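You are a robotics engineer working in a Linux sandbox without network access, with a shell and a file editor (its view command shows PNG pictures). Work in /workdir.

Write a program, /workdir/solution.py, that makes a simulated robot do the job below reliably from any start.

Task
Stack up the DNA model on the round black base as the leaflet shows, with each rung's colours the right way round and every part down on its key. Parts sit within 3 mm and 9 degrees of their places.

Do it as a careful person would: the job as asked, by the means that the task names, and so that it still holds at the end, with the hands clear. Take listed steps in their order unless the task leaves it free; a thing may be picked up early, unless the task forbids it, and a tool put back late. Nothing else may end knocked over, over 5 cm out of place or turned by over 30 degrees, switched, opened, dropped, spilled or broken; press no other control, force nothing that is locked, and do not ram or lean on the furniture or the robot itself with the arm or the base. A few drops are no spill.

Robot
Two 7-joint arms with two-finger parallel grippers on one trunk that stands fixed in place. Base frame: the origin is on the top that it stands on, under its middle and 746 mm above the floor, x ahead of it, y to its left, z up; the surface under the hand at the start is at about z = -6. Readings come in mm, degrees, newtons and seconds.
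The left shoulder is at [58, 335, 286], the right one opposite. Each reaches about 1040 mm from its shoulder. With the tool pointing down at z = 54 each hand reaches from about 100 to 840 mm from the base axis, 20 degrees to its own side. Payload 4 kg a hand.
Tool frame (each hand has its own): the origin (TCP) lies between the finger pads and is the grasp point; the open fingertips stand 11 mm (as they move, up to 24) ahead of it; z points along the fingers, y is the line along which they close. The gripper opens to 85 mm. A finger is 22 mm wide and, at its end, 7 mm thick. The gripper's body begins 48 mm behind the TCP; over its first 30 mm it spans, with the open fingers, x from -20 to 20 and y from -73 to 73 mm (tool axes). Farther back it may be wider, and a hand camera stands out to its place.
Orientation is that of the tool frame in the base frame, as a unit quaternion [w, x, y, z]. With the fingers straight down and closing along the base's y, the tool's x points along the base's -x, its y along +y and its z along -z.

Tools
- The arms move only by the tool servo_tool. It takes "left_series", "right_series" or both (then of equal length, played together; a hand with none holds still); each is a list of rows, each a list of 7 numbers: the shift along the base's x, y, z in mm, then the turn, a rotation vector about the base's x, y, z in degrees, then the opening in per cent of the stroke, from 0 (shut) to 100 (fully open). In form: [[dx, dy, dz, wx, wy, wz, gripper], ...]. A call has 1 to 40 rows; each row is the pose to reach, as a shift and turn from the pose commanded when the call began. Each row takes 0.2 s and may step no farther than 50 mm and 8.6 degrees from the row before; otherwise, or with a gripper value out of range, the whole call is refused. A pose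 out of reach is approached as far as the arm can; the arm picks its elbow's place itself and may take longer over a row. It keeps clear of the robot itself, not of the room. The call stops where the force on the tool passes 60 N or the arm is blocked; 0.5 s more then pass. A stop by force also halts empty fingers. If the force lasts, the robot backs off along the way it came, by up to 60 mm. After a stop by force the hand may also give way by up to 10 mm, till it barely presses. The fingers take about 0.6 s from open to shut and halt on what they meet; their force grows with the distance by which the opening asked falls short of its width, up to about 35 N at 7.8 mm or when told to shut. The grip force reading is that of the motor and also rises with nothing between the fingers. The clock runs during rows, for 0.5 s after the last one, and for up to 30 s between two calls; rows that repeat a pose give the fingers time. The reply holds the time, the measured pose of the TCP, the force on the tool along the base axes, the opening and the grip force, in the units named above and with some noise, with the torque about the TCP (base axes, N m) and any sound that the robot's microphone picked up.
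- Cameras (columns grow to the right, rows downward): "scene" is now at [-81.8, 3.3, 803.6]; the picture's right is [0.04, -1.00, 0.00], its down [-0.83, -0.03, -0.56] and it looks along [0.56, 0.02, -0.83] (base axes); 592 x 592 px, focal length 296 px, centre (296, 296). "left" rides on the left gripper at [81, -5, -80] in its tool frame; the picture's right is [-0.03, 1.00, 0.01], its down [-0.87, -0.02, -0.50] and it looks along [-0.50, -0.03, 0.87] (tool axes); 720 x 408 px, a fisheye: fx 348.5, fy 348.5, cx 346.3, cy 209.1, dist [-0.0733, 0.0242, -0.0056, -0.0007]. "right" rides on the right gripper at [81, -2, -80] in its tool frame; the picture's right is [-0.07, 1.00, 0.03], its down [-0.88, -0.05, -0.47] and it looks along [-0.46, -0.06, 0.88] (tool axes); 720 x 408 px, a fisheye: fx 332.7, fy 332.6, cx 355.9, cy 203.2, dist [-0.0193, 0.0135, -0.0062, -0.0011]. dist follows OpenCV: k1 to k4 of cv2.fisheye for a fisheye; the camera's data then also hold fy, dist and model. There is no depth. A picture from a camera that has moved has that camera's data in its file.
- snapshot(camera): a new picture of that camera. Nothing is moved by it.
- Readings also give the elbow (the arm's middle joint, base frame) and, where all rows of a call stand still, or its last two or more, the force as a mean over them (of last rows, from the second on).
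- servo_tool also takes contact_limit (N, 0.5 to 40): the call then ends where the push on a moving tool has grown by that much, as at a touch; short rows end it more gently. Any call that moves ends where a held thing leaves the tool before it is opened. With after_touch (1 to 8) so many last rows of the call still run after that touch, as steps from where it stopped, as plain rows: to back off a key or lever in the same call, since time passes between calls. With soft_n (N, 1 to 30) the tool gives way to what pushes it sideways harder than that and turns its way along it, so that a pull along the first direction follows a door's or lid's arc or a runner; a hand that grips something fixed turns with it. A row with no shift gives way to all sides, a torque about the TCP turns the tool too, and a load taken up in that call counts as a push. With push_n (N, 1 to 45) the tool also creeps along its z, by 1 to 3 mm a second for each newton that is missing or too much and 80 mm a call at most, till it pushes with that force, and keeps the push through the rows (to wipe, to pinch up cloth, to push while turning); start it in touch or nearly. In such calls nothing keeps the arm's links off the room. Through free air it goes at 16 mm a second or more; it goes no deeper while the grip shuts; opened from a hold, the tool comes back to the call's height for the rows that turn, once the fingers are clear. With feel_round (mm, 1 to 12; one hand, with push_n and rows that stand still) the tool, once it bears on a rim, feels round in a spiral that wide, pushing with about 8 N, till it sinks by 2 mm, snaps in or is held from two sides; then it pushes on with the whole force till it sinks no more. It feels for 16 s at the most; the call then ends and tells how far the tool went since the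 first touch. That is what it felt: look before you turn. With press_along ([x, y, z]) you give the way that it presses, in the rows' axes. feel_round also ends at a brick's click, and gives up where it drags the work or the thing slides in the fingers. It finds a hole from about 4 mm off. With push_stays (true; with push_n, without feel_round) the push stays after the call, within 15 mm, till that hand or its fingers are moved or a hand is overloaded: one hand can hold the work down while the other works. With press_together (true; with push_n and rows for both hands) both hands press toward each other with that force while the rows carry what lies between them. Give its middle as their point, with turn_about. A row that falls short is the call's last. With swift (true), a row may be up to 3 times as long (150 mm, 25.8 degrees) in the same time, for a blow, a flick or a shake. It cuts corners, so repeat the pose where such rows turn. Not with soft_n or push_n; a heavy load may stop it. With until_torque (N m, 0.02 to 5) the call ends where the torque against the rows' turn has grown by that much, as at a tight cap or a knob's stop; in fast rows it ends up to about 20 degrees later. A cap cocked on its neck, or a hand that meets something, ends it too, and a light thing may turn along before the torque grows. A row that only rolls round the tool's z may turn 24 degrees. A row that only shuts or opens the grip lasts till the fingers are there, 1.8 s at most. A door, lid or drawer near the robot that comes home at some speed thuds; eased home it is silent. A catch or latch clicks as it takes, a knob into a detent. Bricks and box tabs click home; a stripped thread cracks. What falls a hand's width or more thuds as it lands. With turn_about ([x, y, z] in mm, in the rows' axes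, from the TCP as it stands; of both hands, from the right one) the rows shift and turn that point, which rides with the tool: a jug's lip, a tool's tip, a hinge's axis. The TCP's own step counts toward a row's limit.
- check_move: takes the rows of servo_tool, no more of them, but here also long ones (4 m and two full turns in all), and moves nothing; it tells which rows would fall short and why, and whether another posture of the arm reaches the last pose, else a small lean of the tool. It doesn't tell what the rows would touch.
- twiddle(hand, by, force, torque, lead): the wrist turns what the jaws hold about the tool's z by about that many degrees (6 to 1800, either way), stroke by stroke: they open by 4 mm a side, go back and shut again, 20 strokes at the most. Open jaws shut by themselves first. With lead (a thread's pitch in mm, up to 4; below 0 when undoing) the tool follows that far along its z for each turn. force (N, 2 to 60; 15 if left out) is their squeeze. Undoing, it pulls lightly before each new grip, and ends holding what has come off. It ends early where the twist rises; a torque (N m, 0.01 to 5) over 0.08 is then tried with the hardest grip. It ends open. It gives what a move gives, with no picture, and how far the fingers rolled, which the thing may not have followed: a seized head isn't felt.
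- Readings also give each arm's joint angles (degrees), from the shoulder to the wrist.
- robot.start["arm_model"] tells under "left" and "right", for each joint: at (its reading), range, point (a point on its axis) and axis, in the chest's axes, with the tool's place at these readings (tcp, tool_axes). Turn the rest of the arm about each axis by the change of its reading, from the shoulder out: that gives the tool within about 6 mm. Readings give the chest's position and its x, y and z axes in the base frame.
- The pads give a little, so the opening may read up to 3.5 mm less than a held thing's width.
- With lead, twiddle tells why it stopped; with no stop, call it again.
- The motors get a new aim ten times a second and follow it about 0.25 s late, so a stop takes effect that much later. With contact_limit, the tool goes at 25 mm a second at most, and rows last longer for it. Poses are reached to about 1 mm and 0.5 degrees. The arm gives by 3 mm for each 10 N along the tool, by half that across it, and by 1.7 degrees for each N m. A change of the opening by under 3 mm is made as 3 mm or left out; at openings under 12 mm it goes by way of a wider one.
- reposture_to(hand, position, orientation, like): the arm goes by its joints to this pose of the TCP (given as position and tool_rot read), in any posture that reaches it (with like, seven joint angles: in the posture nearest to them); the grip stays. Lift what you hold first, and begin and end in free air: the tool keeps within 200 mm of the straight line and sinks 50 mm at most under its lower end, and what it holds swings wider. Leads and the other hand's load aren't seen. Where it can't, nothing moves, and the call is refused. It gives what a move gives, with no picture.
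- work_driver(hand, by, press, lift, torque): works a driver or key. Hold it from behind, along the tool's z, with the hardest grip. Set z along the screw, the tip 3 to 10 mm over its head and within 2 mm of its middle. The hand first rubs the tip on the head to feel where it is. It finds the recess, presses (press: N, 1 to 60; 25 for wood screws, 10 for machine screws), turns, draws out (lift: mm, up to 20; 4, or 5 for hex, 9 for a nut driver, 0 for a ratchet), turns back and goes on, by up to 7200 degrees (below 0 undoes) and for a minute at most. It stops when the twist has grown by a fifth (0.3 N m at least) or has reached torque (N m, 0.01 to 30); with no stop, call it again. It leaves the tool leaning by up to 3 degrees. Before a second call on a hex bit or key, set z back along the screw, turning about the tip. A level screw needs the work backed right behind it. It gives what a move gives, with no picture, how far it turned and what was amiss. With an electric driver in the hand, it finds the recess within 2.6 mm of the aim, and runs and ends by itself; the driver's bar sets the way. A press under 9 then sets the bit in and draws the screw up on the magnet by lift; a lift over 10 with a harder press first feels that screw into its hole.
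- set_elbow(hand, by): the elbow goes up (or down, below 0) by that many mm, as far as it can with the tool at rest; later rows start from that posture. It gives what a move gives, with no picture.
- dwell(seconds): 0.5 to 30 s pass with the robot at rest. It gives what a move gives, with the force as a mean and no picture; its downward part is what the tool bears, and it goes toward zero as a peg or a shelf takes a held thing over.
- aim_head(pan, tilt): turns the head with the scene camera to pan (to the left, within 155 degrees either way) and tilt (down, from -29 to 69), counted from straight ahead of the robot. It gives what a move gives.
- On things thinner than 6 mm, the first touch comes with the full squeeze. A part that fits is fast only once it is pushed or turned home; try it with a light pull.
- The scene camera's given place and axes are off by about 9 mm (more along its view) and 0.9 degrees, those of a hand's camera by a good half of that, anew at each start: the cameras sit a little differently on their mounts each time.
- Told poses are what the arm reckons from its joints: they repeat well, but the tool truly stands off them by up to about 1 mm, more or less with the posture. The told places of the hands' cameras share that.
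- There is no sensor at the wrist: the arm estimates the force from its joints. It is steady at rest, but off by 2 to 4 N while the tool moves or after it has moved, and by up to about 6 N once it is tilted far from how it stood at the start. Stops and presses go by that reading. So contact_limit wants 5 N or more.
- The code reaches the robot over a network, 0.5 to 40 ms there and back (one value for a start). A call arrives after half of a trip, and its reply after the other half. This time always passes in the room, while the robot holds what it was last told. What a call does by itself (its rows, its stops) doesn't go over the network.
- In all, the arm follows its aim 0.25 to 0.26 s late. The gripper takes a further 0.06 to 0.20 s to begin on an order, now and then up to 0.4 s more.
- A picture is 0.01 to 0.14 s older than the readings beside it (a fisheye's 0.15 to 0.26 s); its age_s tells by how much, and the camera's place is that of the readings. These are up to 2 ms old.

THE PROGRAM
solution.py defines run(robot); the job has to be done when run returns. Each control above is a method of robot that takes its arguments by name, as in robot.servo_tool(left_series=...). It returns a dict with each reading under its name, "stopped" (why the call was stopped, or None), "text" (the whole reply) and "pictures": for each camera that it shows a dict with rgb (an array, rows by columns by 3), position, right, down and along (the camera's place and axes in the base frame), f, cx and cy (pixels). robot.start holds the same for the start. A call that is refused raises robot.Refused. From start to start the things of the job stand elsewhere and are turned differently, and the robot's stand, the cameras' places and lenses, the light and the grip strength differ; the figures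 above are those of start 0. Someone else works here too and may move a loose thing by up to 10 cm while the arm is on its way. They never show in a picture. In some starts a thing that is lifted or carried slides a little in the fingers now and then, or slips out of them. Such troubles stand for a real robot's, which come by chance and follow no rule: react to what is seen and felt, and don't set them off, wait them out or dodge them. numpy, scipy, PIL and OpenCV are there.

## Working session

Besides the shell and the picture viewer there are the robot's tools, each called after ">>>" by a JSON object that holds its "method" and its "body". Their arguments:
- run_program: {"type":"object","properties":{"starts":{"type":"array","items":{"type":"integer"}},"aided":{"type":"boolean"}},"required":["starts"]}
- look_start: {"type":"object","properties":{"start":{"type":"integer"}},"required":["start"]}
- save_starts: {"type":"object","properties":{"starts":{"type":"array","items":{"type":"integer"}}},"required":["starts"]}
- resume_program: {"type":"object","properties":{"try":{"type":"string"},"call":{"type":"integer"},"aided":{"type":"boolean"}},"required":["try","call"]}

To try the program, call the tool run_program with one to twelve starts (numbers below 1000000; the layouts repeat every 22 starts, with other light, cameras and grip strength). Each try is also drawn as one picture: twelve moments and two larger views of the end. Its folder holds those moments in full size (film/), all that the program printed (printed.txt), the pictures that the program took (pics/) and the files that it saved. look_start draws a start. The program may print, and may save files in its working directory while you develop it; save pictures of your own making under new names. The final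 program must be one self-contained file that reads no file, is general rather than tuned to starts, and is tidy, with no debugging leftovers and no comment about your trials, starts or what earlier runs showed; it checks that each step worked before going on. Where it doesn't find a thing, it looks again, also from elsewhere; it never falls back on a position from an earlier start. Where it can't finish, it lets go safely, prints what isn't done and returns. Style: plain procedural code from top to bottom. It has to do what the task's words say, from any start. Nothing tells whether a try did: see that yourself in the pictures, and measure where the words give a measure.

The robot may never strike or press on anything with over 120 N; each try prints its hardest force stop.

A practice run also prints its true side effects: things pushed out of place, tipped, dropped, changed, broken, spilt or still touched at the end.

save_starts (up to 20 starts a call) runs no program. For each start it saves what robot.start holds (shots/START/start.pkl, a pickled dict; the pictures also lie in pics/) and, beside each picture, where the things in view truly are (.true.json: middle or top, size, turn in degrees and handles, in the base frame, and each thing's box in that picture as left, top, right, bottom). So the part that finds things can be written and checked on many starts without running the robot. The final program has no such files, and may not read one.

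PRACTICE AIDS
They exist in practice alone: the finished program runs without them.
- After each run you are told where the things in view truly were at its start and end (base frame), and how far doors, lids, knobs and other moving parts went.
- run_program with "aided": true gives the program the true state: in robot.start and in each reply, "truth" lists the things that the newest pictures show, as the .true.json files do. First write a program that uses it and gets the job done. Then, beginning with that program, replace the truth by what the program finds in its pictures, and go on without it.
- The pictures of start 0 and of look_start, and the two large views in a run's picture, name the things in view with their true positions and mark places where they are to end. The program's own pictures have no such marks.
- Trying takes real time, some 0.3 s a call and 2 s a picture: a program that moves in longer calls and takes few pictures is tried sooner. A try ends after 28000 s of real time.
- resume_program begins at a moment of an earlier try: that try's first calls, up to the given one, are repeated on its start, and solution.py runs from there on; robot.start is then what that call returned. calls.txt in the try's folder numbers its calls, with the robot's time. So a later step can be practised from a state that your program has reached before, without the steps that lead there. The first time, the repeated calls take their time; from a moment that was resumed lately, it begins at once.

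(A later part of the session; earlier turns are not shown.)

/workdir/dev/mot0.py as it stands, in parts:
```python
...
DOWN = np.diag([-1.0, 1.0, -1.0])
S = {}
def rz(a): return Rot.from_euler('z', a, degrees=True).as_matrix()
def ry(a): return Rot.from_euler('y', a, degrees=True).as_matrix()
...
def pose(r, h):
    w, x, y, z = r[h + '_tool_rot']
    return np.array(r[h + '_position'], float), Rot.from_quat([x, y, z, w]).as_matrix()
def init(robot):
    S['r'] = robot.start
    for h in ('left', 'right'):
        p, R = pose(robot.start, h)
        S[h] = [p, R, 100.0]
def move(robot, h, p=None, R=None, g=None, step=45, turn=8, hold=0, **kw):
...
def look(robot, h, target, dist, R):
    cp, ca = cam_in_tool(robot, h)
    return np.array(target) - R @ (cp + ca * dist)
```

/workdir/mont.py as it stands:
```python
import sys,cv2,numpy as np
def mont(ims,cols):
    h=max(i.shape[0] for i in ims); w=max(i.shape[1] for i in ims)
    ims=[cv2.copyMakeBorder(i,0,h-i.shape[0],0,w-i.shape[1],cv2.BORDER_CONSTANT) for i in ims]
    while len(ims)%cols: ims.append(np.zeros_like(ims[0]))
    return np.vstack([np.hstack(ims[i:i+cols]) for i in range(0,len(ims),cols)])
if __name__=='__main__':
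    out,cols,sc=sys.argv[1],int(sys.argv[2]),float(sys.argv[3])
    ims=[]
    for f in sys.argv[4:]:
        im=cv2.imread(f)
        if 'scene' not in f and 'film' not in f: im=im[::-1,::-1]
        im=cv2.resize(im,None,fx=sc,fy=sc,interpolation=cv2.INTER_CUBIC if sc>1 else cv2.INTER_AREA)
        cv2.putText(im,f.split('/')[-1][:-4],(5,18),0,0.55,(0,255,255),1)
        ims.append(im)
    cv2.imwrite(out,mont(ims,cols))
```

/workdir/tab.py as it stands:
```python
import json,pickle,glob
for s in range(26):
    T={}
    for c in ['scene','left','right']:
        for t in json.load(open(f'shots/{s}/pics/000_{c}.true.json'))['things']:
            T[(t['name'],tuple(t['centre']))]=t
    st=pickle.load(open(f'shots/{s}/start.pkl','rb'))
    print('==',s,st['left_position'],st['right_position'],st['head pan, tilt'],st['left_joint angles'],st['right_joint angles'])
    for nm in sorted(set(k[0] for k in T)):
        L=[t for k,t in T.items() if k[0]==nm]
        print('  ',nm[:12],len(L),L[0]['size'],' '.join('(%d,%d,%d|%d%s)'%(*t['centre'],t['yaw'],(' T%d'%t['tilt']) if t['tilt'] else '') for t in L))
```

View /workdir/v/a.png

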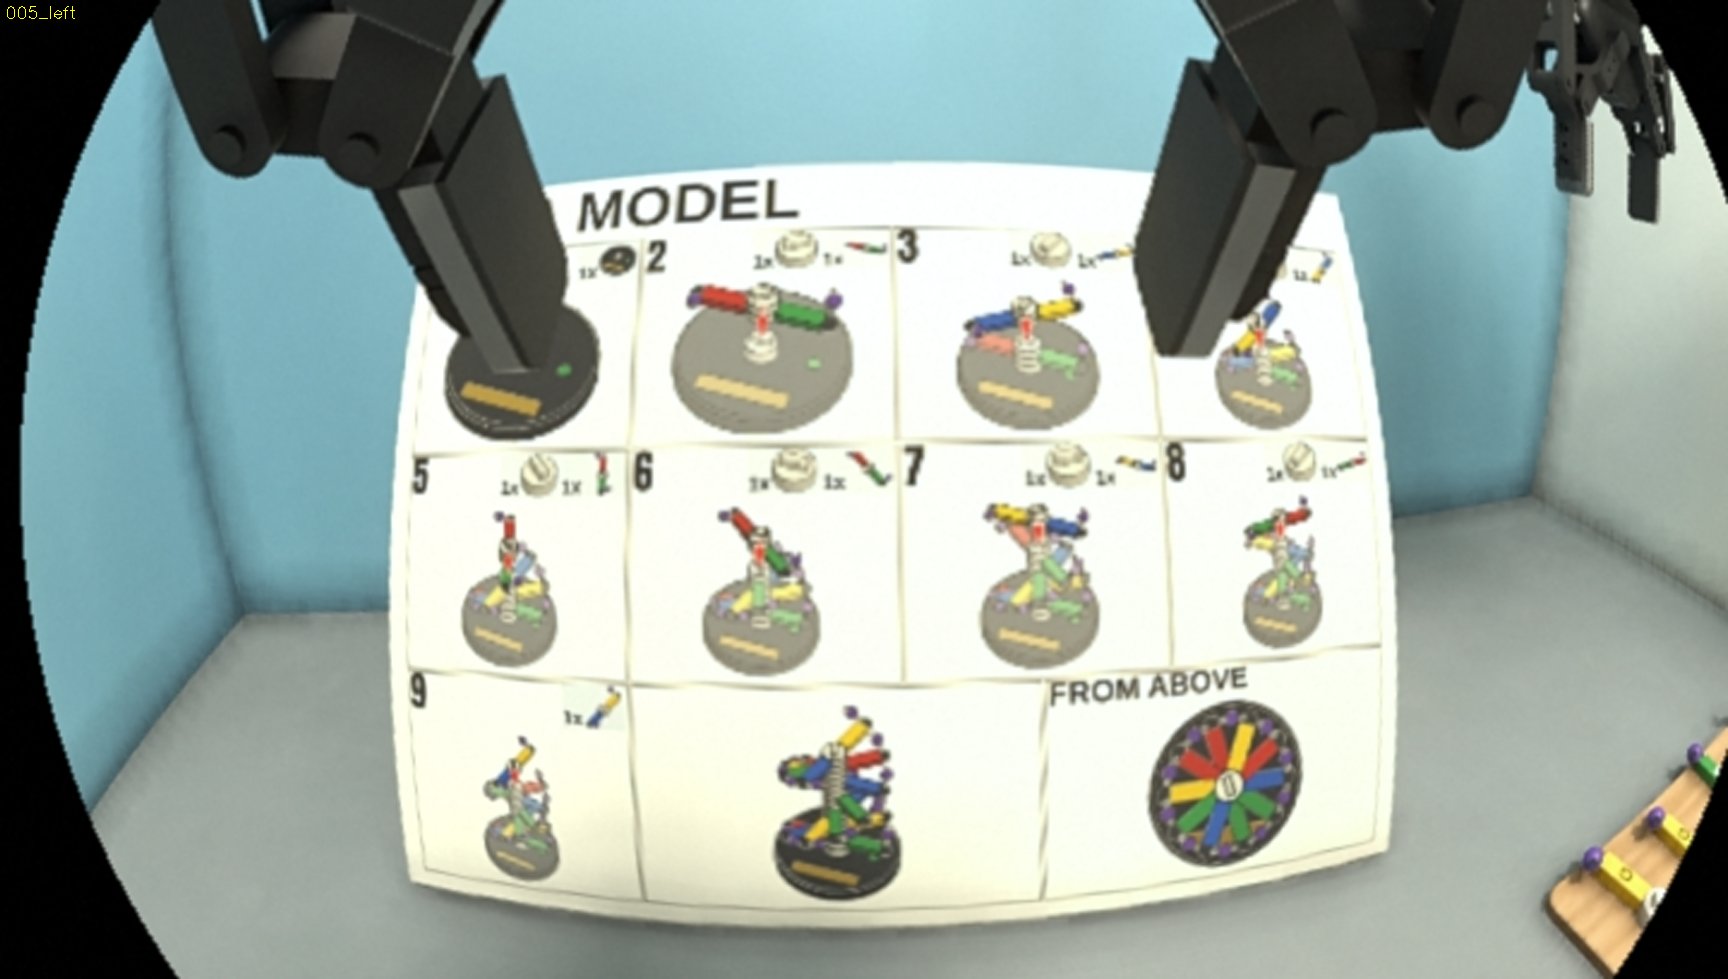

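View /workdir/v/b.png

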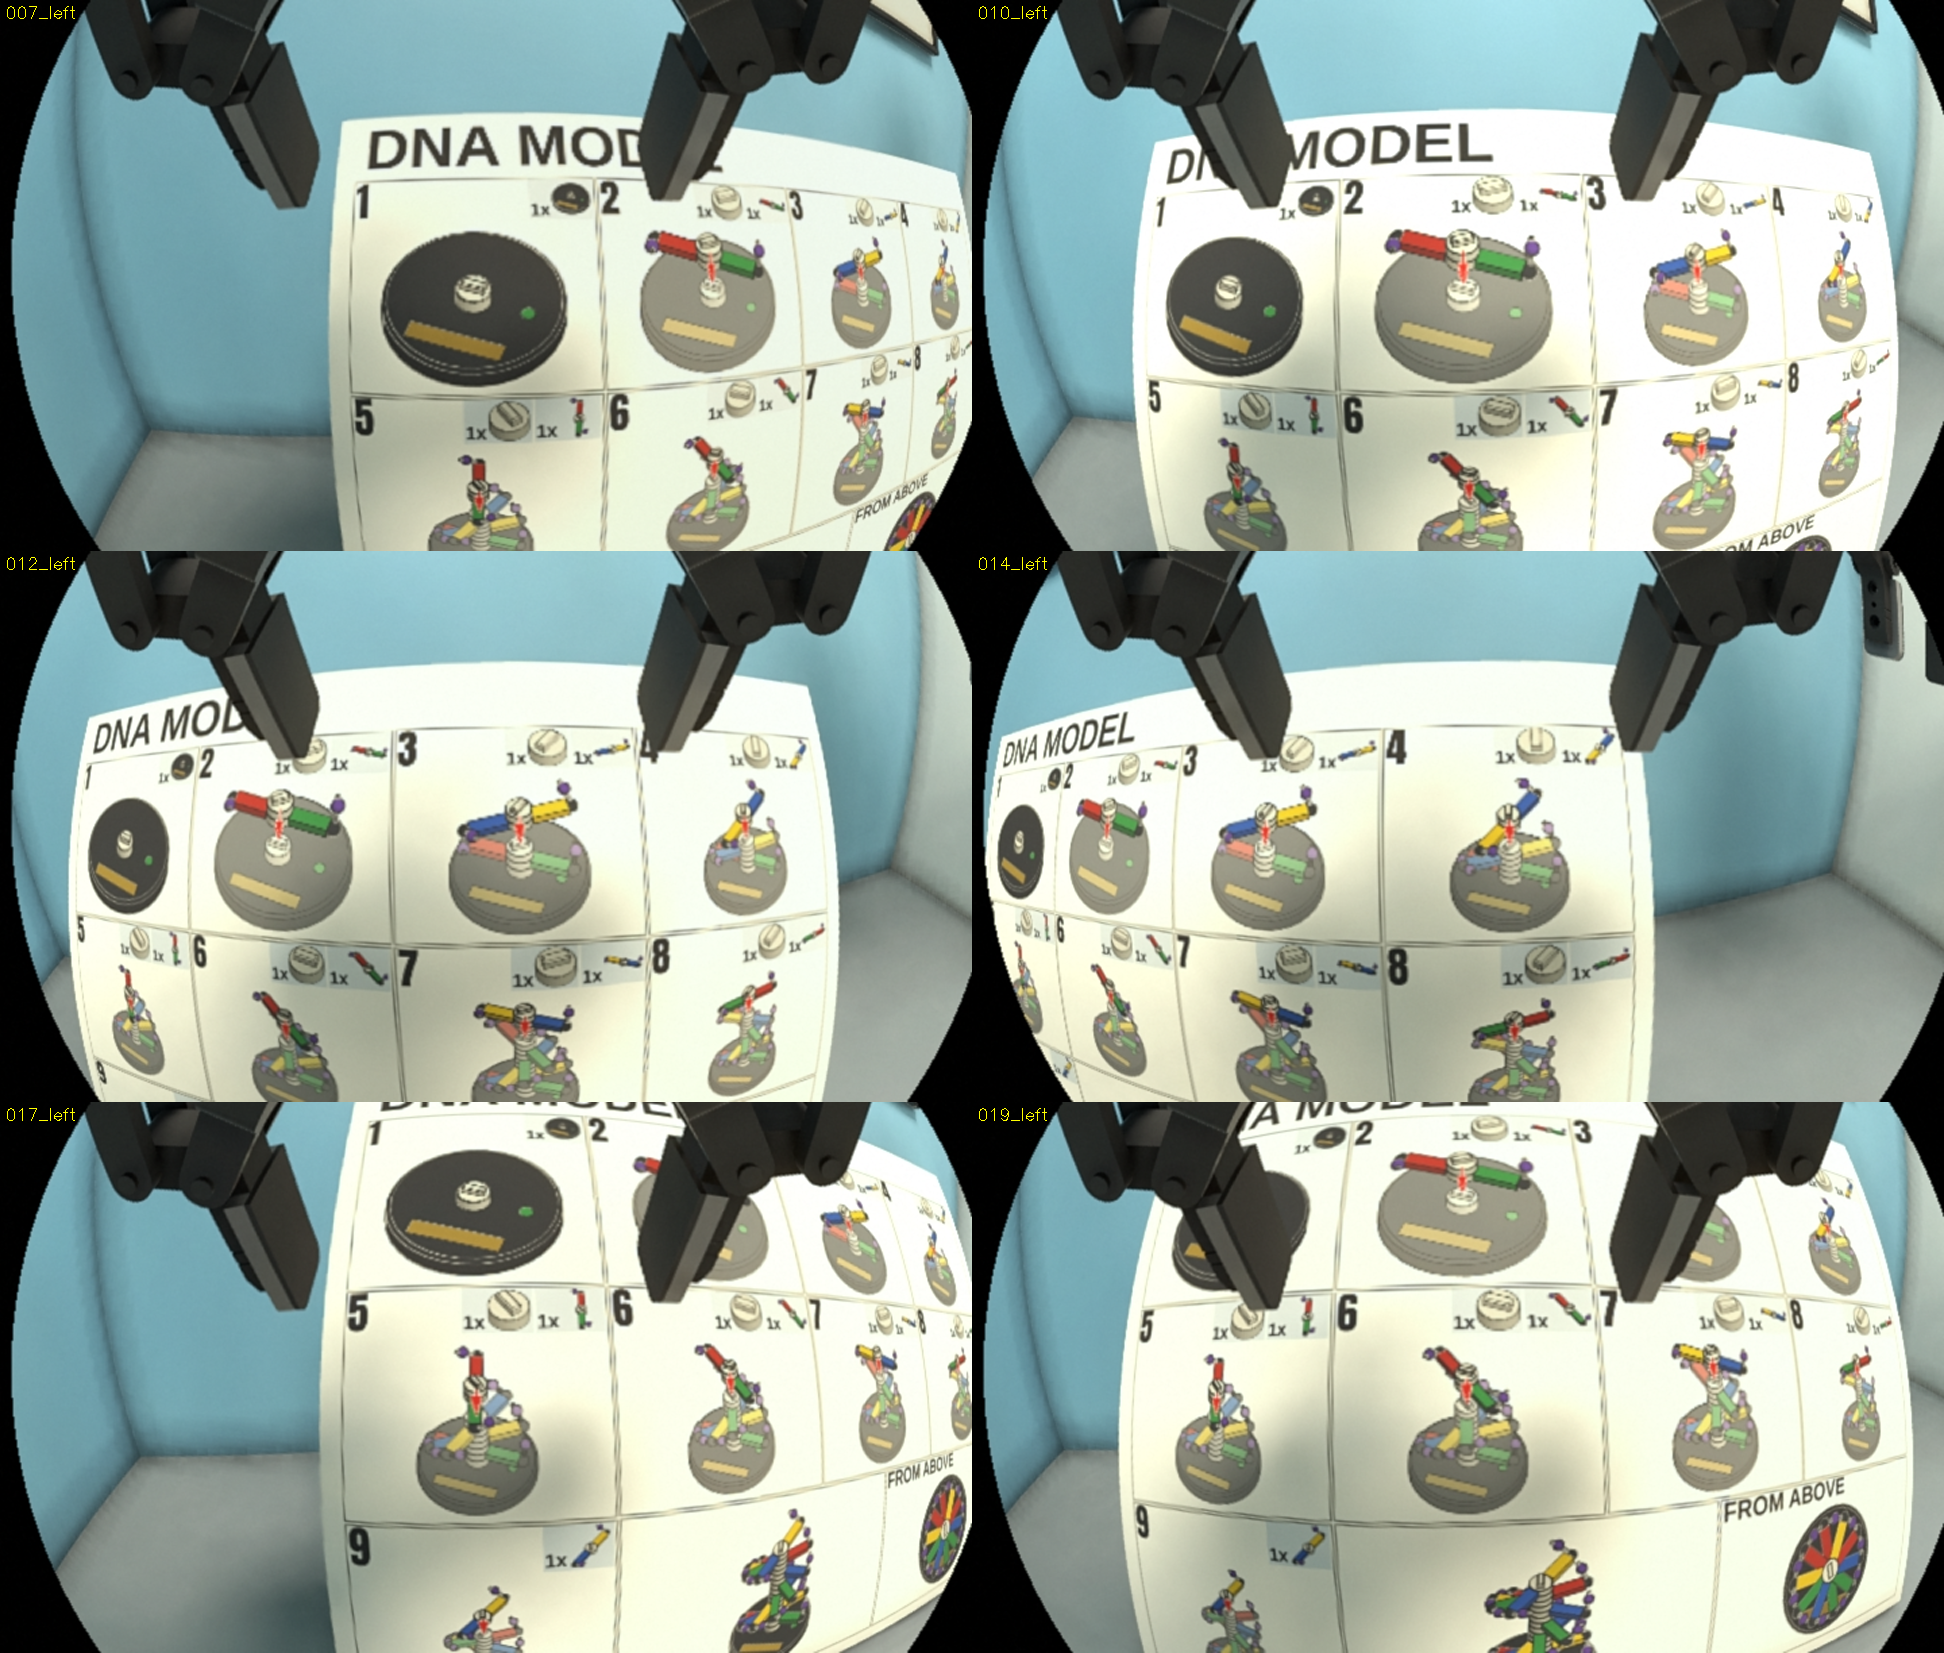

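View /workdir/v/c.png

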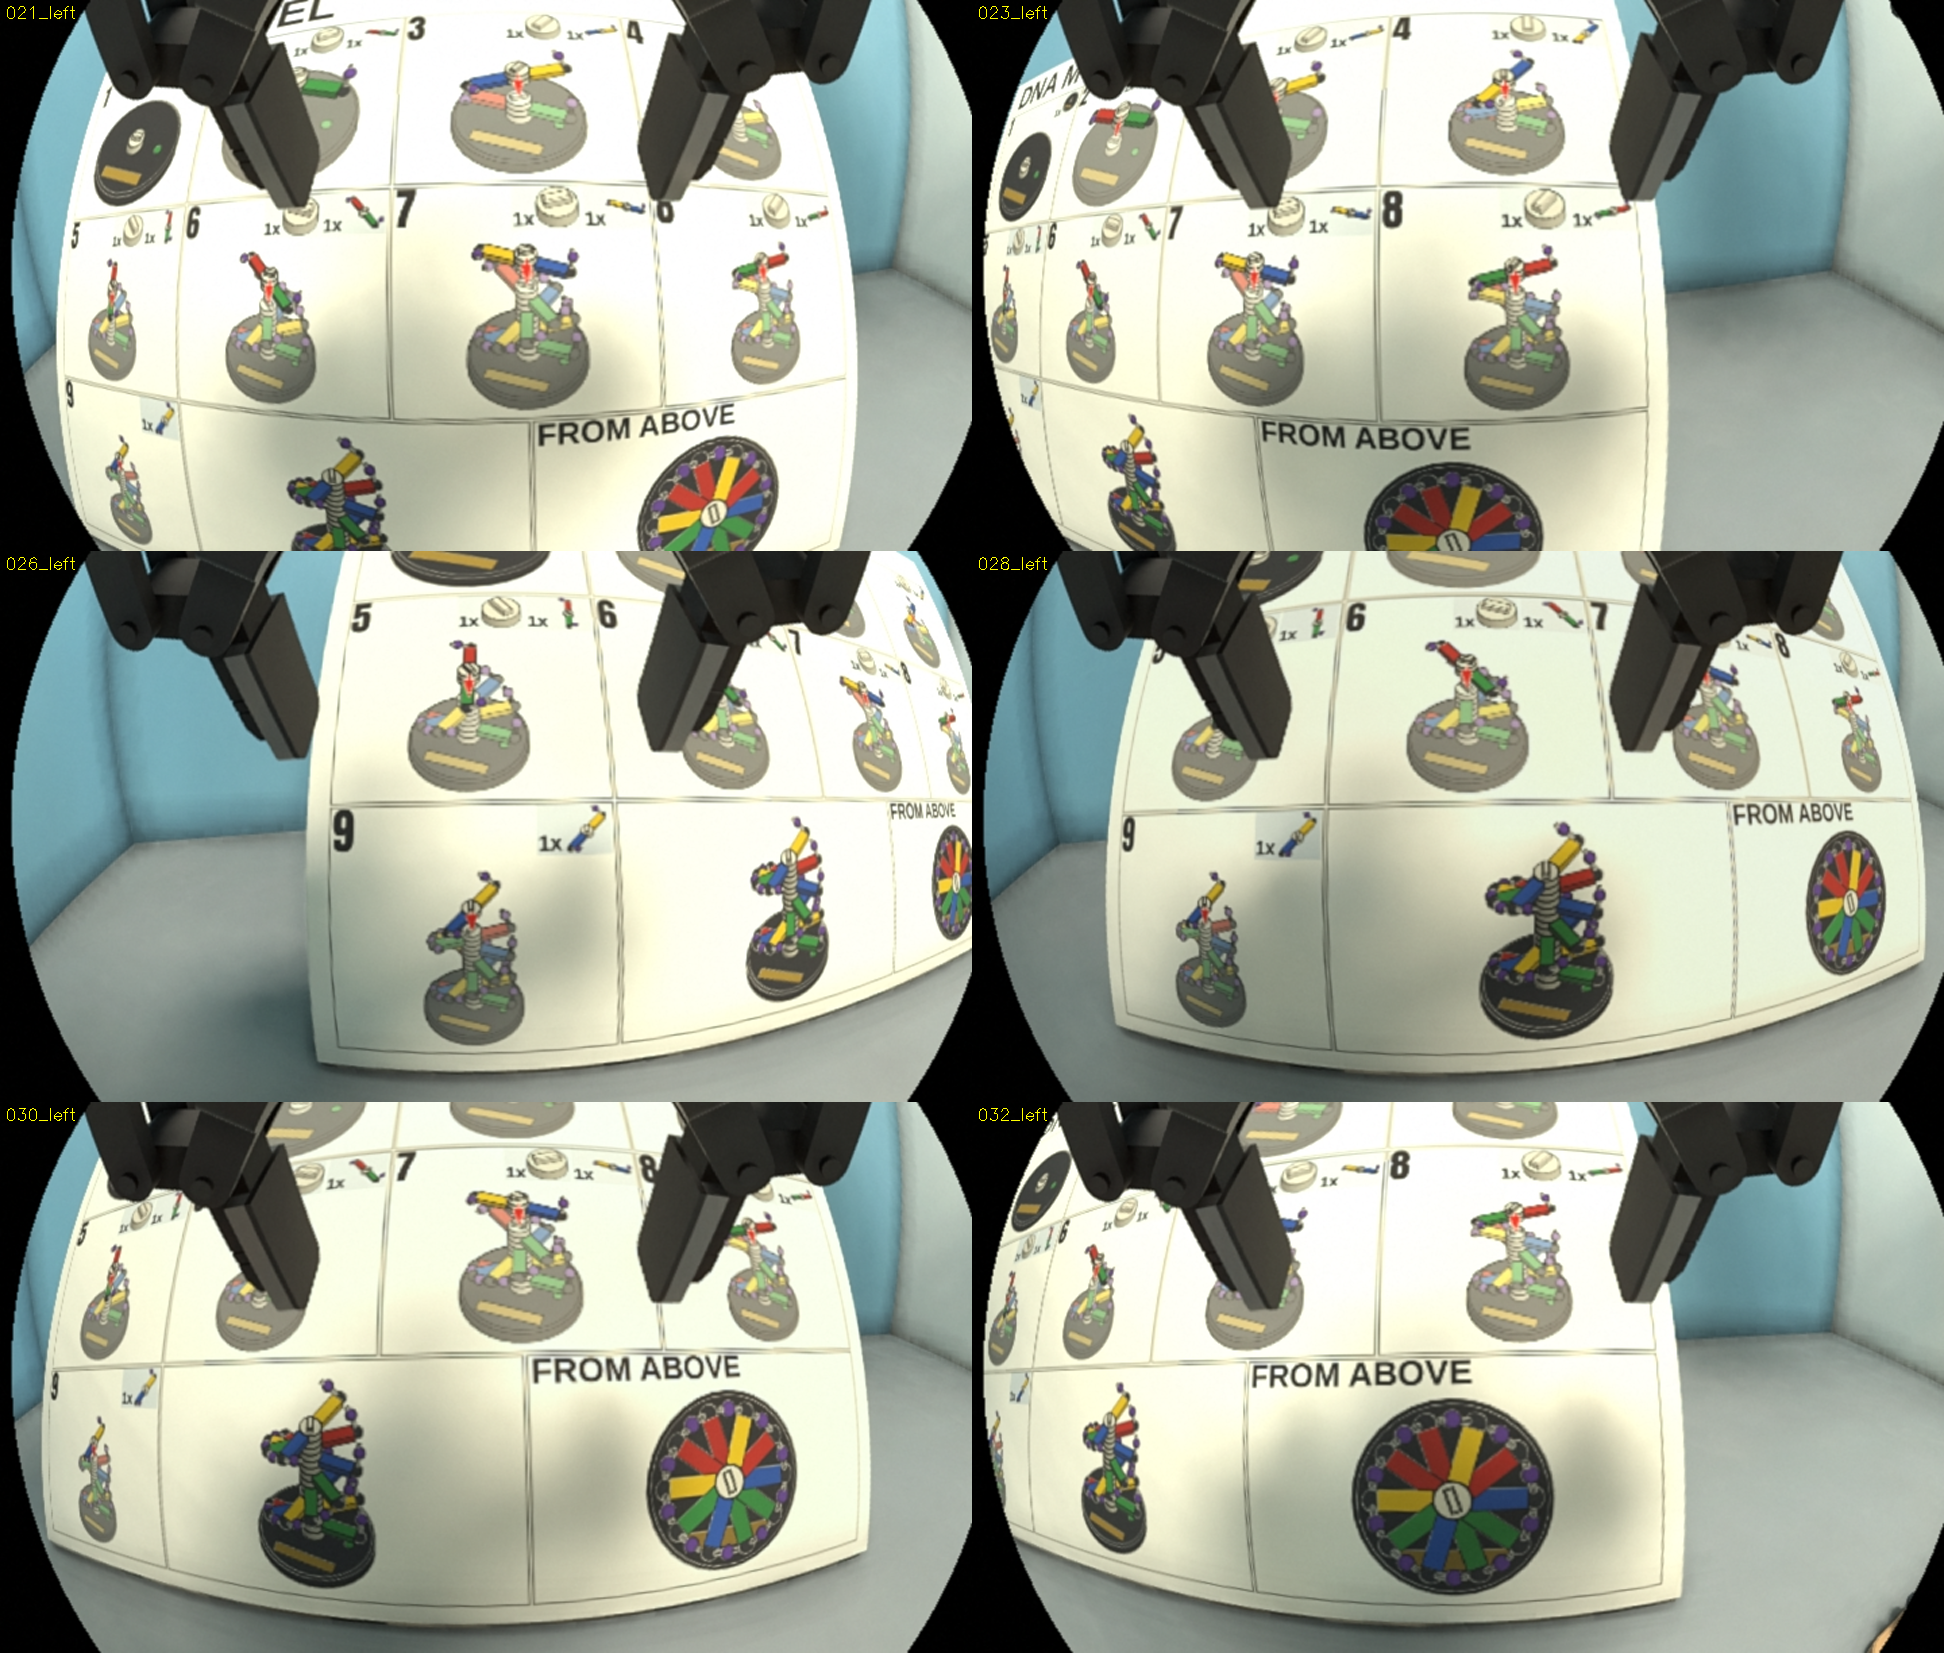

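View /workdir/v/d.png

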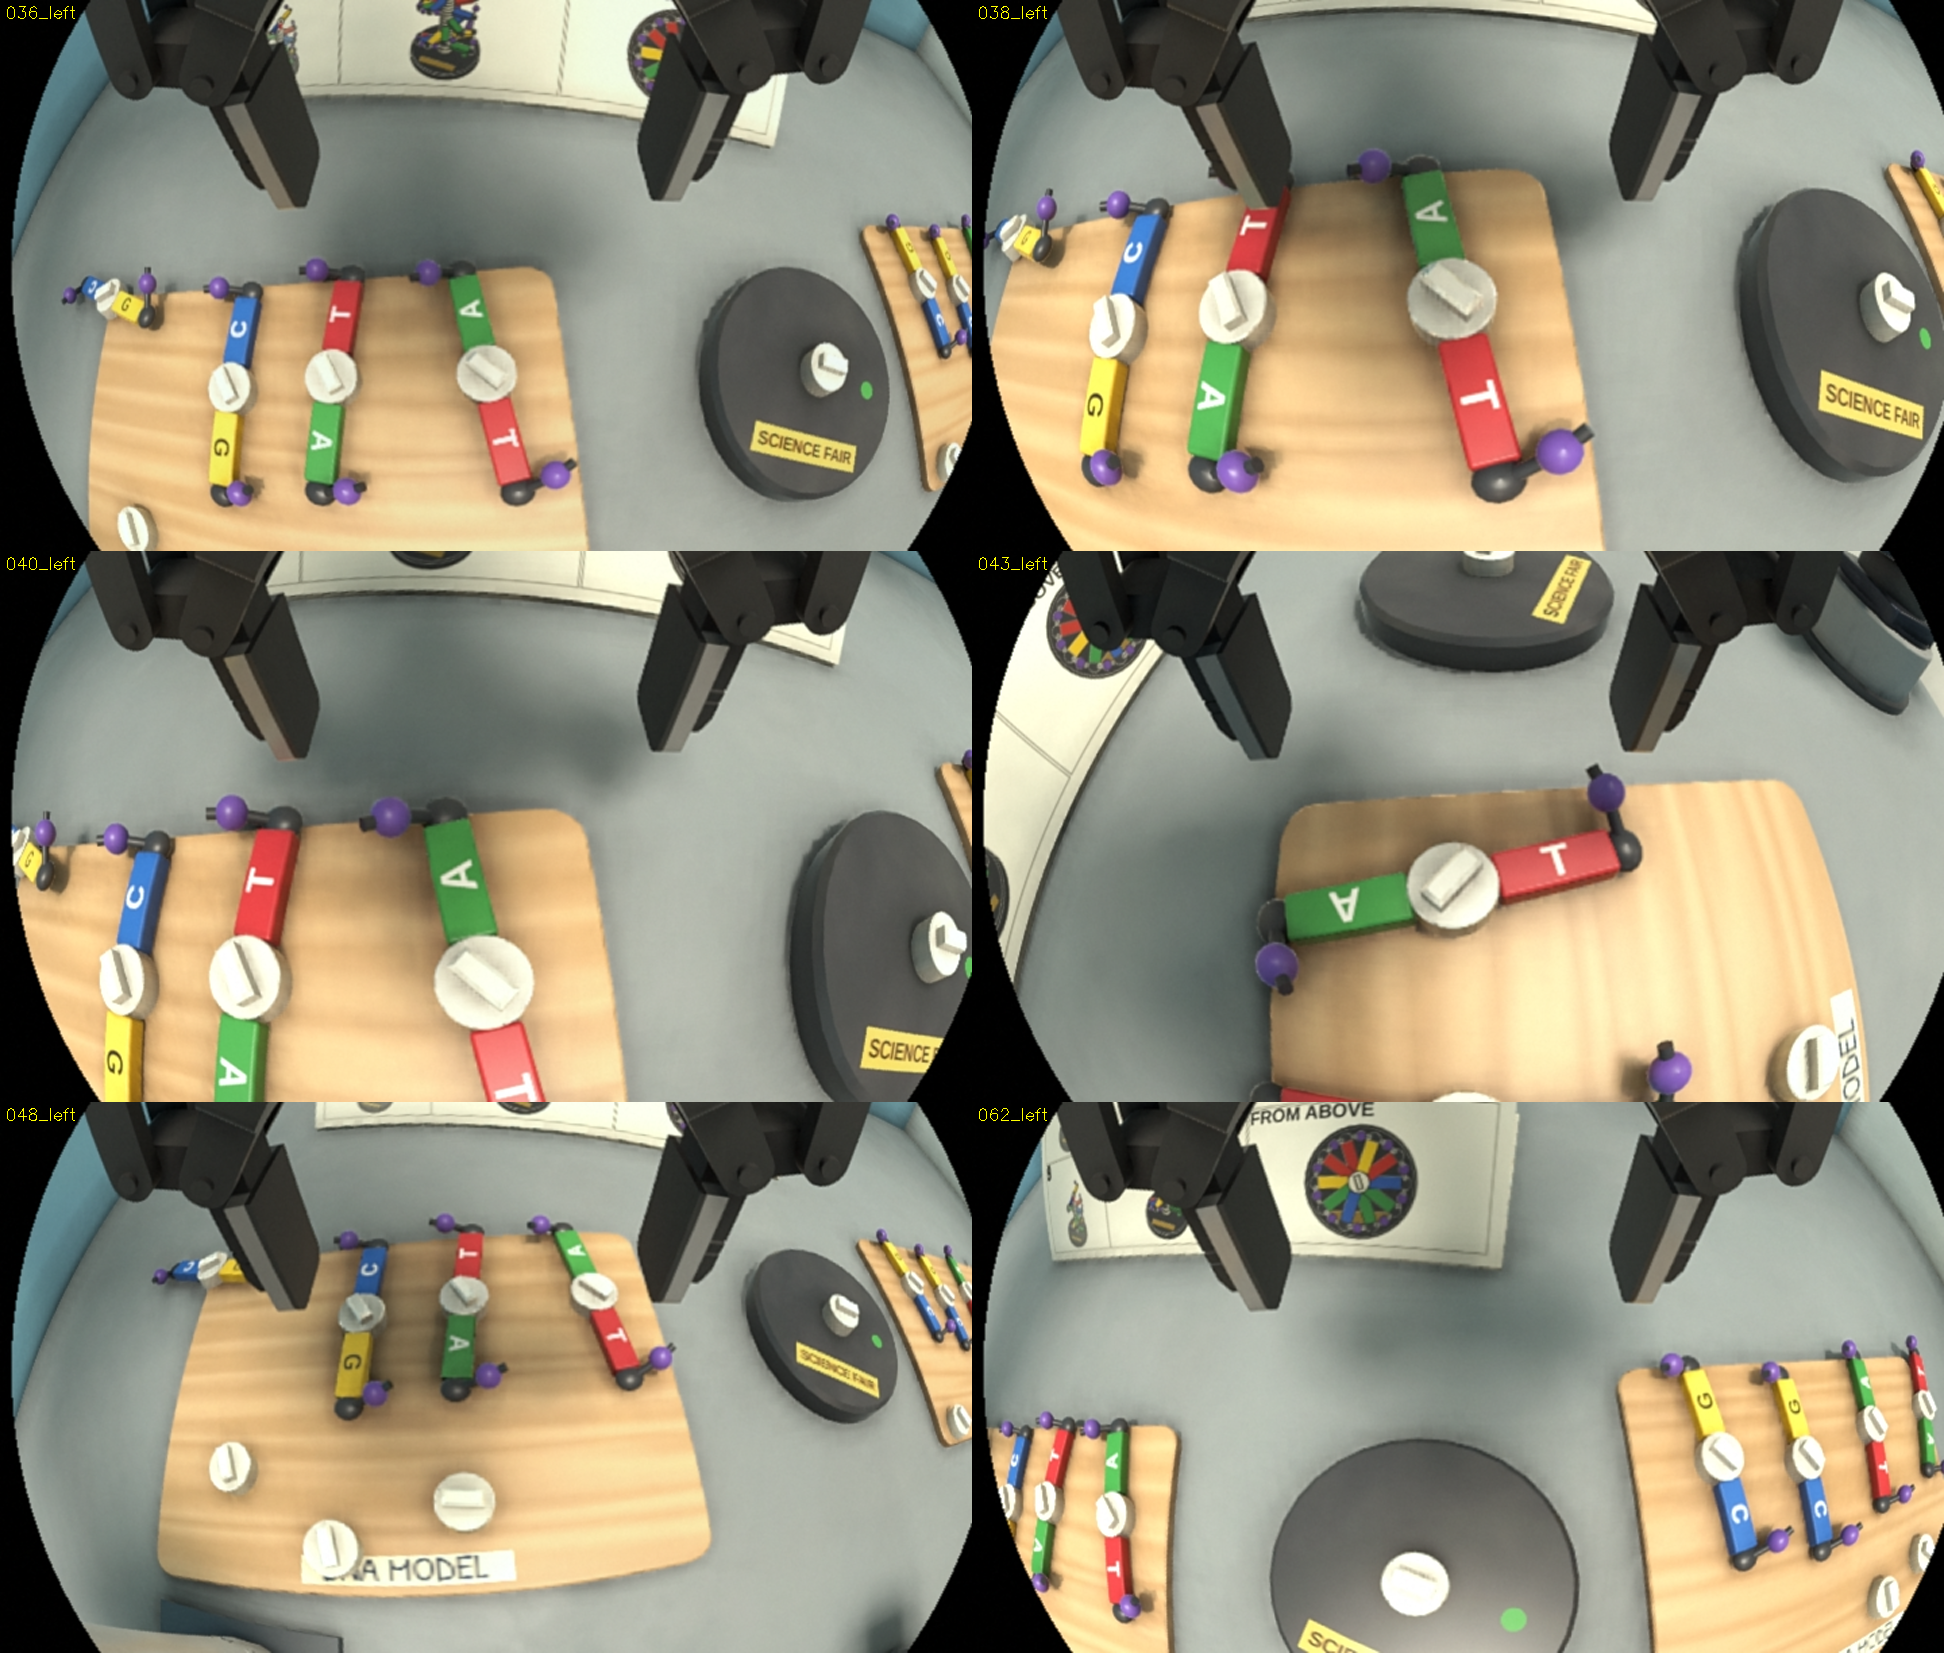

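```bash
cd /workdir
cat > dev/ex2.py <<'E'
def sync(h):
    p, R = pose(S['r'], h); S[h][0] = p; S[h][1] = R
LOG = []
def snap(robot, h, tag):
    r = robot.snapshot(camera=h)
    if not LOG: print(r.keys())
    LOG.append((tag, h, r['pictures'][h], {k: v for k, v in S['r'].items() if k not in ('pictures', 'text')}))
def run(robot):
    init(robot)
    move(robot, 'left', [539, 258, 340])
    for h, s in (('left', 1), ('right', -1)):
        t = time.time()
        r = robot.reposture_to(hand=h, position=[400, 400 * s, 300], orientation=[0, 0, 1, 0], like=[-10 * s, 10, 0, 90, 0, 80, 100 if s > 0 else 100])
        S['r'] = r; sync(h); print(r['text'][:0], r['time_s'], r[h + '_joint angles'], r[h + '_elbow'], r[h+'_position'], time.time() - t)
    r = robot.aim_head(pan=0, tilt=62); print(r['pictures'].keys(), r['time_s'])
    snap(robot, 'scene', 'scene')
    for h, rows in (('left', [[-246, -117, -200, 0, 0, 0, 50], [-246, -117, -275, 0, 0, 0, 50]]),
                    ('right', [[-100, 400, -100, 0, 0, 0, 50], [-246, 683, -200, 0, 0, 90, 50], [-246, 683, -275, 0, 0, 90, 50]]),
                    ('right', [[-100, 400, -100, 0, 0, 0, 50], [-224, 627, -200, 0, 0, 90, 50], [-224, 627, -275, 0, 0, 90, 50]]),
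                    ('right', [[-130, 400, -200, 0, 0, -a, 50] for a in range(0, 360, 30)]),
                    ('right', [[-130, 400, -200, 0, 0, a, 50] for a in range(0, 360, 30)])):
        t = time.time(); r = robot.check_move(**{h + '_series': rows}); print(r, time.time() - t)
    B = np.array([266, -2, 20.])
    for h, s in (('left', 1), ('right', -1)):
        move(robot, h, [300, 50 * s, 200], DOWN)
        for yaw, tilt, dist, off in ((0, 0, 150, 0), (0, 0, 220, 0), (45, 0, 160, 50), (90, 0, 150, 0), (90, 20, 170, -40), (135, 0, 200, -60), (180, 0, 150, 0), (180, -15, 170, 30), (90, -15, 170, 30)):
            R = rz(yaw) @ ry(tilt) @ DOWN
            move(robot, h, look(robot, h, B + R[:, 1] * off, dist, R), R, hold=1); snap(robot, h, 'cal'); sync(h)
        move(robot, h, [300, 100 * s, 150], DOWN)
        for k in range(3):
            sync(h); move(robot, h, [300, 100 * s, 150], DOWN)
        for k in range(1, 7):
            move(robot, h, [300 + 0.2 * k, 100 * s, 150], DOWN)
        for k in range(1, 4):
            move(robot, h, [301.2, 100 * s, 150 - 5 * k], DOWN, step=2)
        for k in range(4, 7):
            move(robot, h, [301.2, 100 * s, 150 - 5 * k], DOWN, step=2, contact_limit=6)
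        move(robot, h, [400, 400 * s, 300], DOWN)
    pickle.dump(LOG, open('log.pkl', 'wb'))
E
cat dev/mot0.py dev/ex2.py > solution.py
```

```text
(no output)
```

>>> {"method": "run_program", "body": {"starts": [0], "aided": true}}

```text
start 0: the program ran to its end; ended at 81 s after 82 calls; force stops 0; side effects: none; picture: runs/005_start0/film.png
truly, at the start (base frame, mm): green and red rung middle [318.0, -273.0, 12.0], turned -9.0 degrees; helix spacer middle [186.0, -123.0, 9.0], turned 35.0 degrees; yellow and blue rung middle [313.0, -142.0, 12.0], turned 6.0 degrees; helix spacer middle [223.0, -305.0, 9.0], turned 51.0 degrees; yellow and blue rung middle [271.0, 281.0, 12.0], turned 179.0 degrees; helix spacer middle [211.0, -252.0, 9.0], turned 9.0 degrees; green and red rung middle [282.0, 161.0, 12.0], turned 12.0 degrees; helix spacer middle [208.0, -342.0, 9.0], turned 24.0 degrees; green and red rung middle [324.0, -357.0, 12.0], turned 157.0 degrees; helix spacer middle [187.0, 339.0, 9.0], turned -157.0 degrees; yellow and blue rung middle [305.0, -200.0, 12.0], turned 1.0 degrees; helix spacer middle [154.0, 283.0, 9.0], turned -165.0 degrees; green and red rung middle [280.0, 228.0, 12.0], turned 176.0 degrees; helix spacer middle [176.0, 227.0, 9.0], turned -92.0 degrees; yellow and blue rung middle [318.0, 395.0, 11.0], turned -106.0 degrees; helix leaflet middle [561.0, 148.0, 126.0], turned -99.0 degrees
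truly, at the end (base frame, mm): green and red rung middle [318.0, -273.0, 12.0], turned -9.0 degrees; helix spacer middle [186.0, -123.0, 9.0], turned 35.0 degrees; yellow and blue rung middle [313.0, -142.0, 12.0], turned 6.0 degrees; helix spacer middle [223.0, -305.0, 9.0], turned 51.0 degrees; yellow and blue rung middle [271.0, 281.0, 12.0], turned 179.0 degrees; helix spacer middle [211.0, -252.0, 9.0], turned 9.0 degrees; green and red rung middle [282.0, 161.0, 12.0], turned 12.0 degrees; helix spacer middle [208.0, -342.0, 9.0], turned 24.0 degrees; green and red rung middle [324.0, -357.0, 12.0], turned 157.0 degrees; helix spacer middle [187.0, 339.0, 9.0], turned -157.0 degrees; yellow and blue rung middle [305.0, -200.0, 12.0], turned 1.0 degrees; helix spacer middle [154.0, 283.0, 9.0], turned -165.0 degrees; green and red rung middle [280.0, 228.0, 12.0], turned 176.0 degrees; helix spacer middle [176.0, 227.0, 9.0], turned -92.0 degrees; yellow and blue rung middle [318.0, 395.0, 11.0], turned -106.0 degrees; right helix board middle [272.0, -234.0, -2.0], turned -89.0 degrees
5.2 None 67.9 [-5.2, 67.3, -103.6, 119.2, 63.9, 90.3, 63.4] []
right to [ 300.2 -100.   150. ] err [-0.3  0.2  0.2] [-0.11 -0.23  0.23] F [2.2, -0.8, -0.7] [-0.02, 0.41, -0.1] w 85.2 None 68.6 [-5.2, 67.3, -103.6, 119.2, 63.9, 90.3, 63.4] []
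right to [ 300.4 -100.   150. ] err [-0.5  0.2  0.2] [-0.11 -0.23  0.23] F [2.2, -0.5, -0.7] [-0.08, 0.4, -0.08] w 85.2 None 69.3 [-5.2, 67.3, -103.6, 119.2, 63.9, 90.3, 63.4] []
right to [ 300.6 -100.   150. ] err [-0.7  0.3  0.2] [-0.11 -0.23  0.23] F [2.4, -0.6, -0.8] [-0.05, 0.42, -0.08] w 85.2 None 70.0 [-5.2, 67.3, -103.6, 119.2, 63.9, 90.3, 63.4] []
right to [ 300.8 -100.   150. ] err [0.6 0.3 0.2] [-0.11 -0.23  0.11] F [1.8, -1.0, -0.2] [-0.02, 0.45, -0.22] w 85.2 None 70.7 [-5.3, 67.4, -103.6, 119.1, 64.0, 90.4, 63.6] []
right to [ 301. -100.  150.] err [0.2 0.3 0.2] [-0.11 -0.23  0.23] F [1.9, -0.9, -0.3] [-0.05, 0.47, -0.23] w 85.2 None 71.4 [-5.3, 67.4, -103.6, 119.1, 64.0, 90.4, 63.6] []
right to [ 301.2 -100.   150. ] err [0.1 0.3 0.2] [-0.11 -0.23  0.23] F [1.8, -0.9, -0.4] [-0.05, 0.46, -0.23] w 85.2 None 72.1 [-5.3, 67.4, -103.6, 119.1, 64.0, 90.4, 63.6] []
right to [ 301.2 -100.   145. ] err [-0.4 -0.2  0.6] [-0.11 -0.23  0.23] F [1.6, -0.9, 0.7] [-0.04, 0.43, -0.18] w 85.2 None 73.2 [-5.3, 67.7, -103.1, 119.6, 64.5, 89.9, 63.4] []
right to [ 301.2 -100.   140. ] err [-0.6 -0.2  0.9] [-0.11 -0.23  0.23] F [0.5, -0.6, 1.0] [0.0, 0.37, -0.02] w 85.2 None 74.3 [-5.2, 68.1, -102.5, 120.0, 65.1, 89.5, 63.1] []
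right to [ 301.2 -100.   135. ] err [-0.2 -0.3  0.9] [-0.11 -0.23  0.23] F [1.9, -1.4, 0.5] [0.12, 0.43, 0.07] w 85.2 None 75.4 [-4.9, 69.1, -102.4, 120.4, 66.0, 89.8, 62.5] []
right to [ 301.2 -100.   130. ] err [-0.4 -0.1  0.5] [-0.23 -0.23  0.23] F [2.1, -0.7, 0.4] [0.02, 0.38, -0.14] w 85.2 None 76.5 [-4.8, 69.5, -101.7, 120.8, 66.6, 89.3, 62.3] []
right to [ 301.2 -100.   125. ] err [ 0.1 -0.3  0.4] [-0.23 -0.23  0.23] F [1.5, -0.3, 0.9] [-0.08, 0.2, -0.22] w 85.2 None 77.6 [-4.8, 69.9, -101.1, 121.1, 67.3, 88.9, 62.1] []
right to [ 301.2 -100.   120. ] err [-0.1 -0.3  0.1] [-0.11 -0.23  0.23] F [2.4, -1.3, 2.1] [0.11, 0.36, -0.16] w 85.2 None 78.7 [-4.7, 70.3, -100.4, 121.5, 68.0, 88.5, 61.8] []
right to [ 400. -400.  300.] err [ -61.3  186.7 -105.8] [ 0.46 -0.11  2.06] F [2.5, -0.5, 1.6] [0.06, 0.63, -0.06] w 85.2 stopped in row 5 (right hand): the arm was blocked (forearm on something outside); the commanded pose is now the measured one 81.0 [-24.4, 72.2, -119.3, 120.1, 59.2, 104.0, 77.6] []
```

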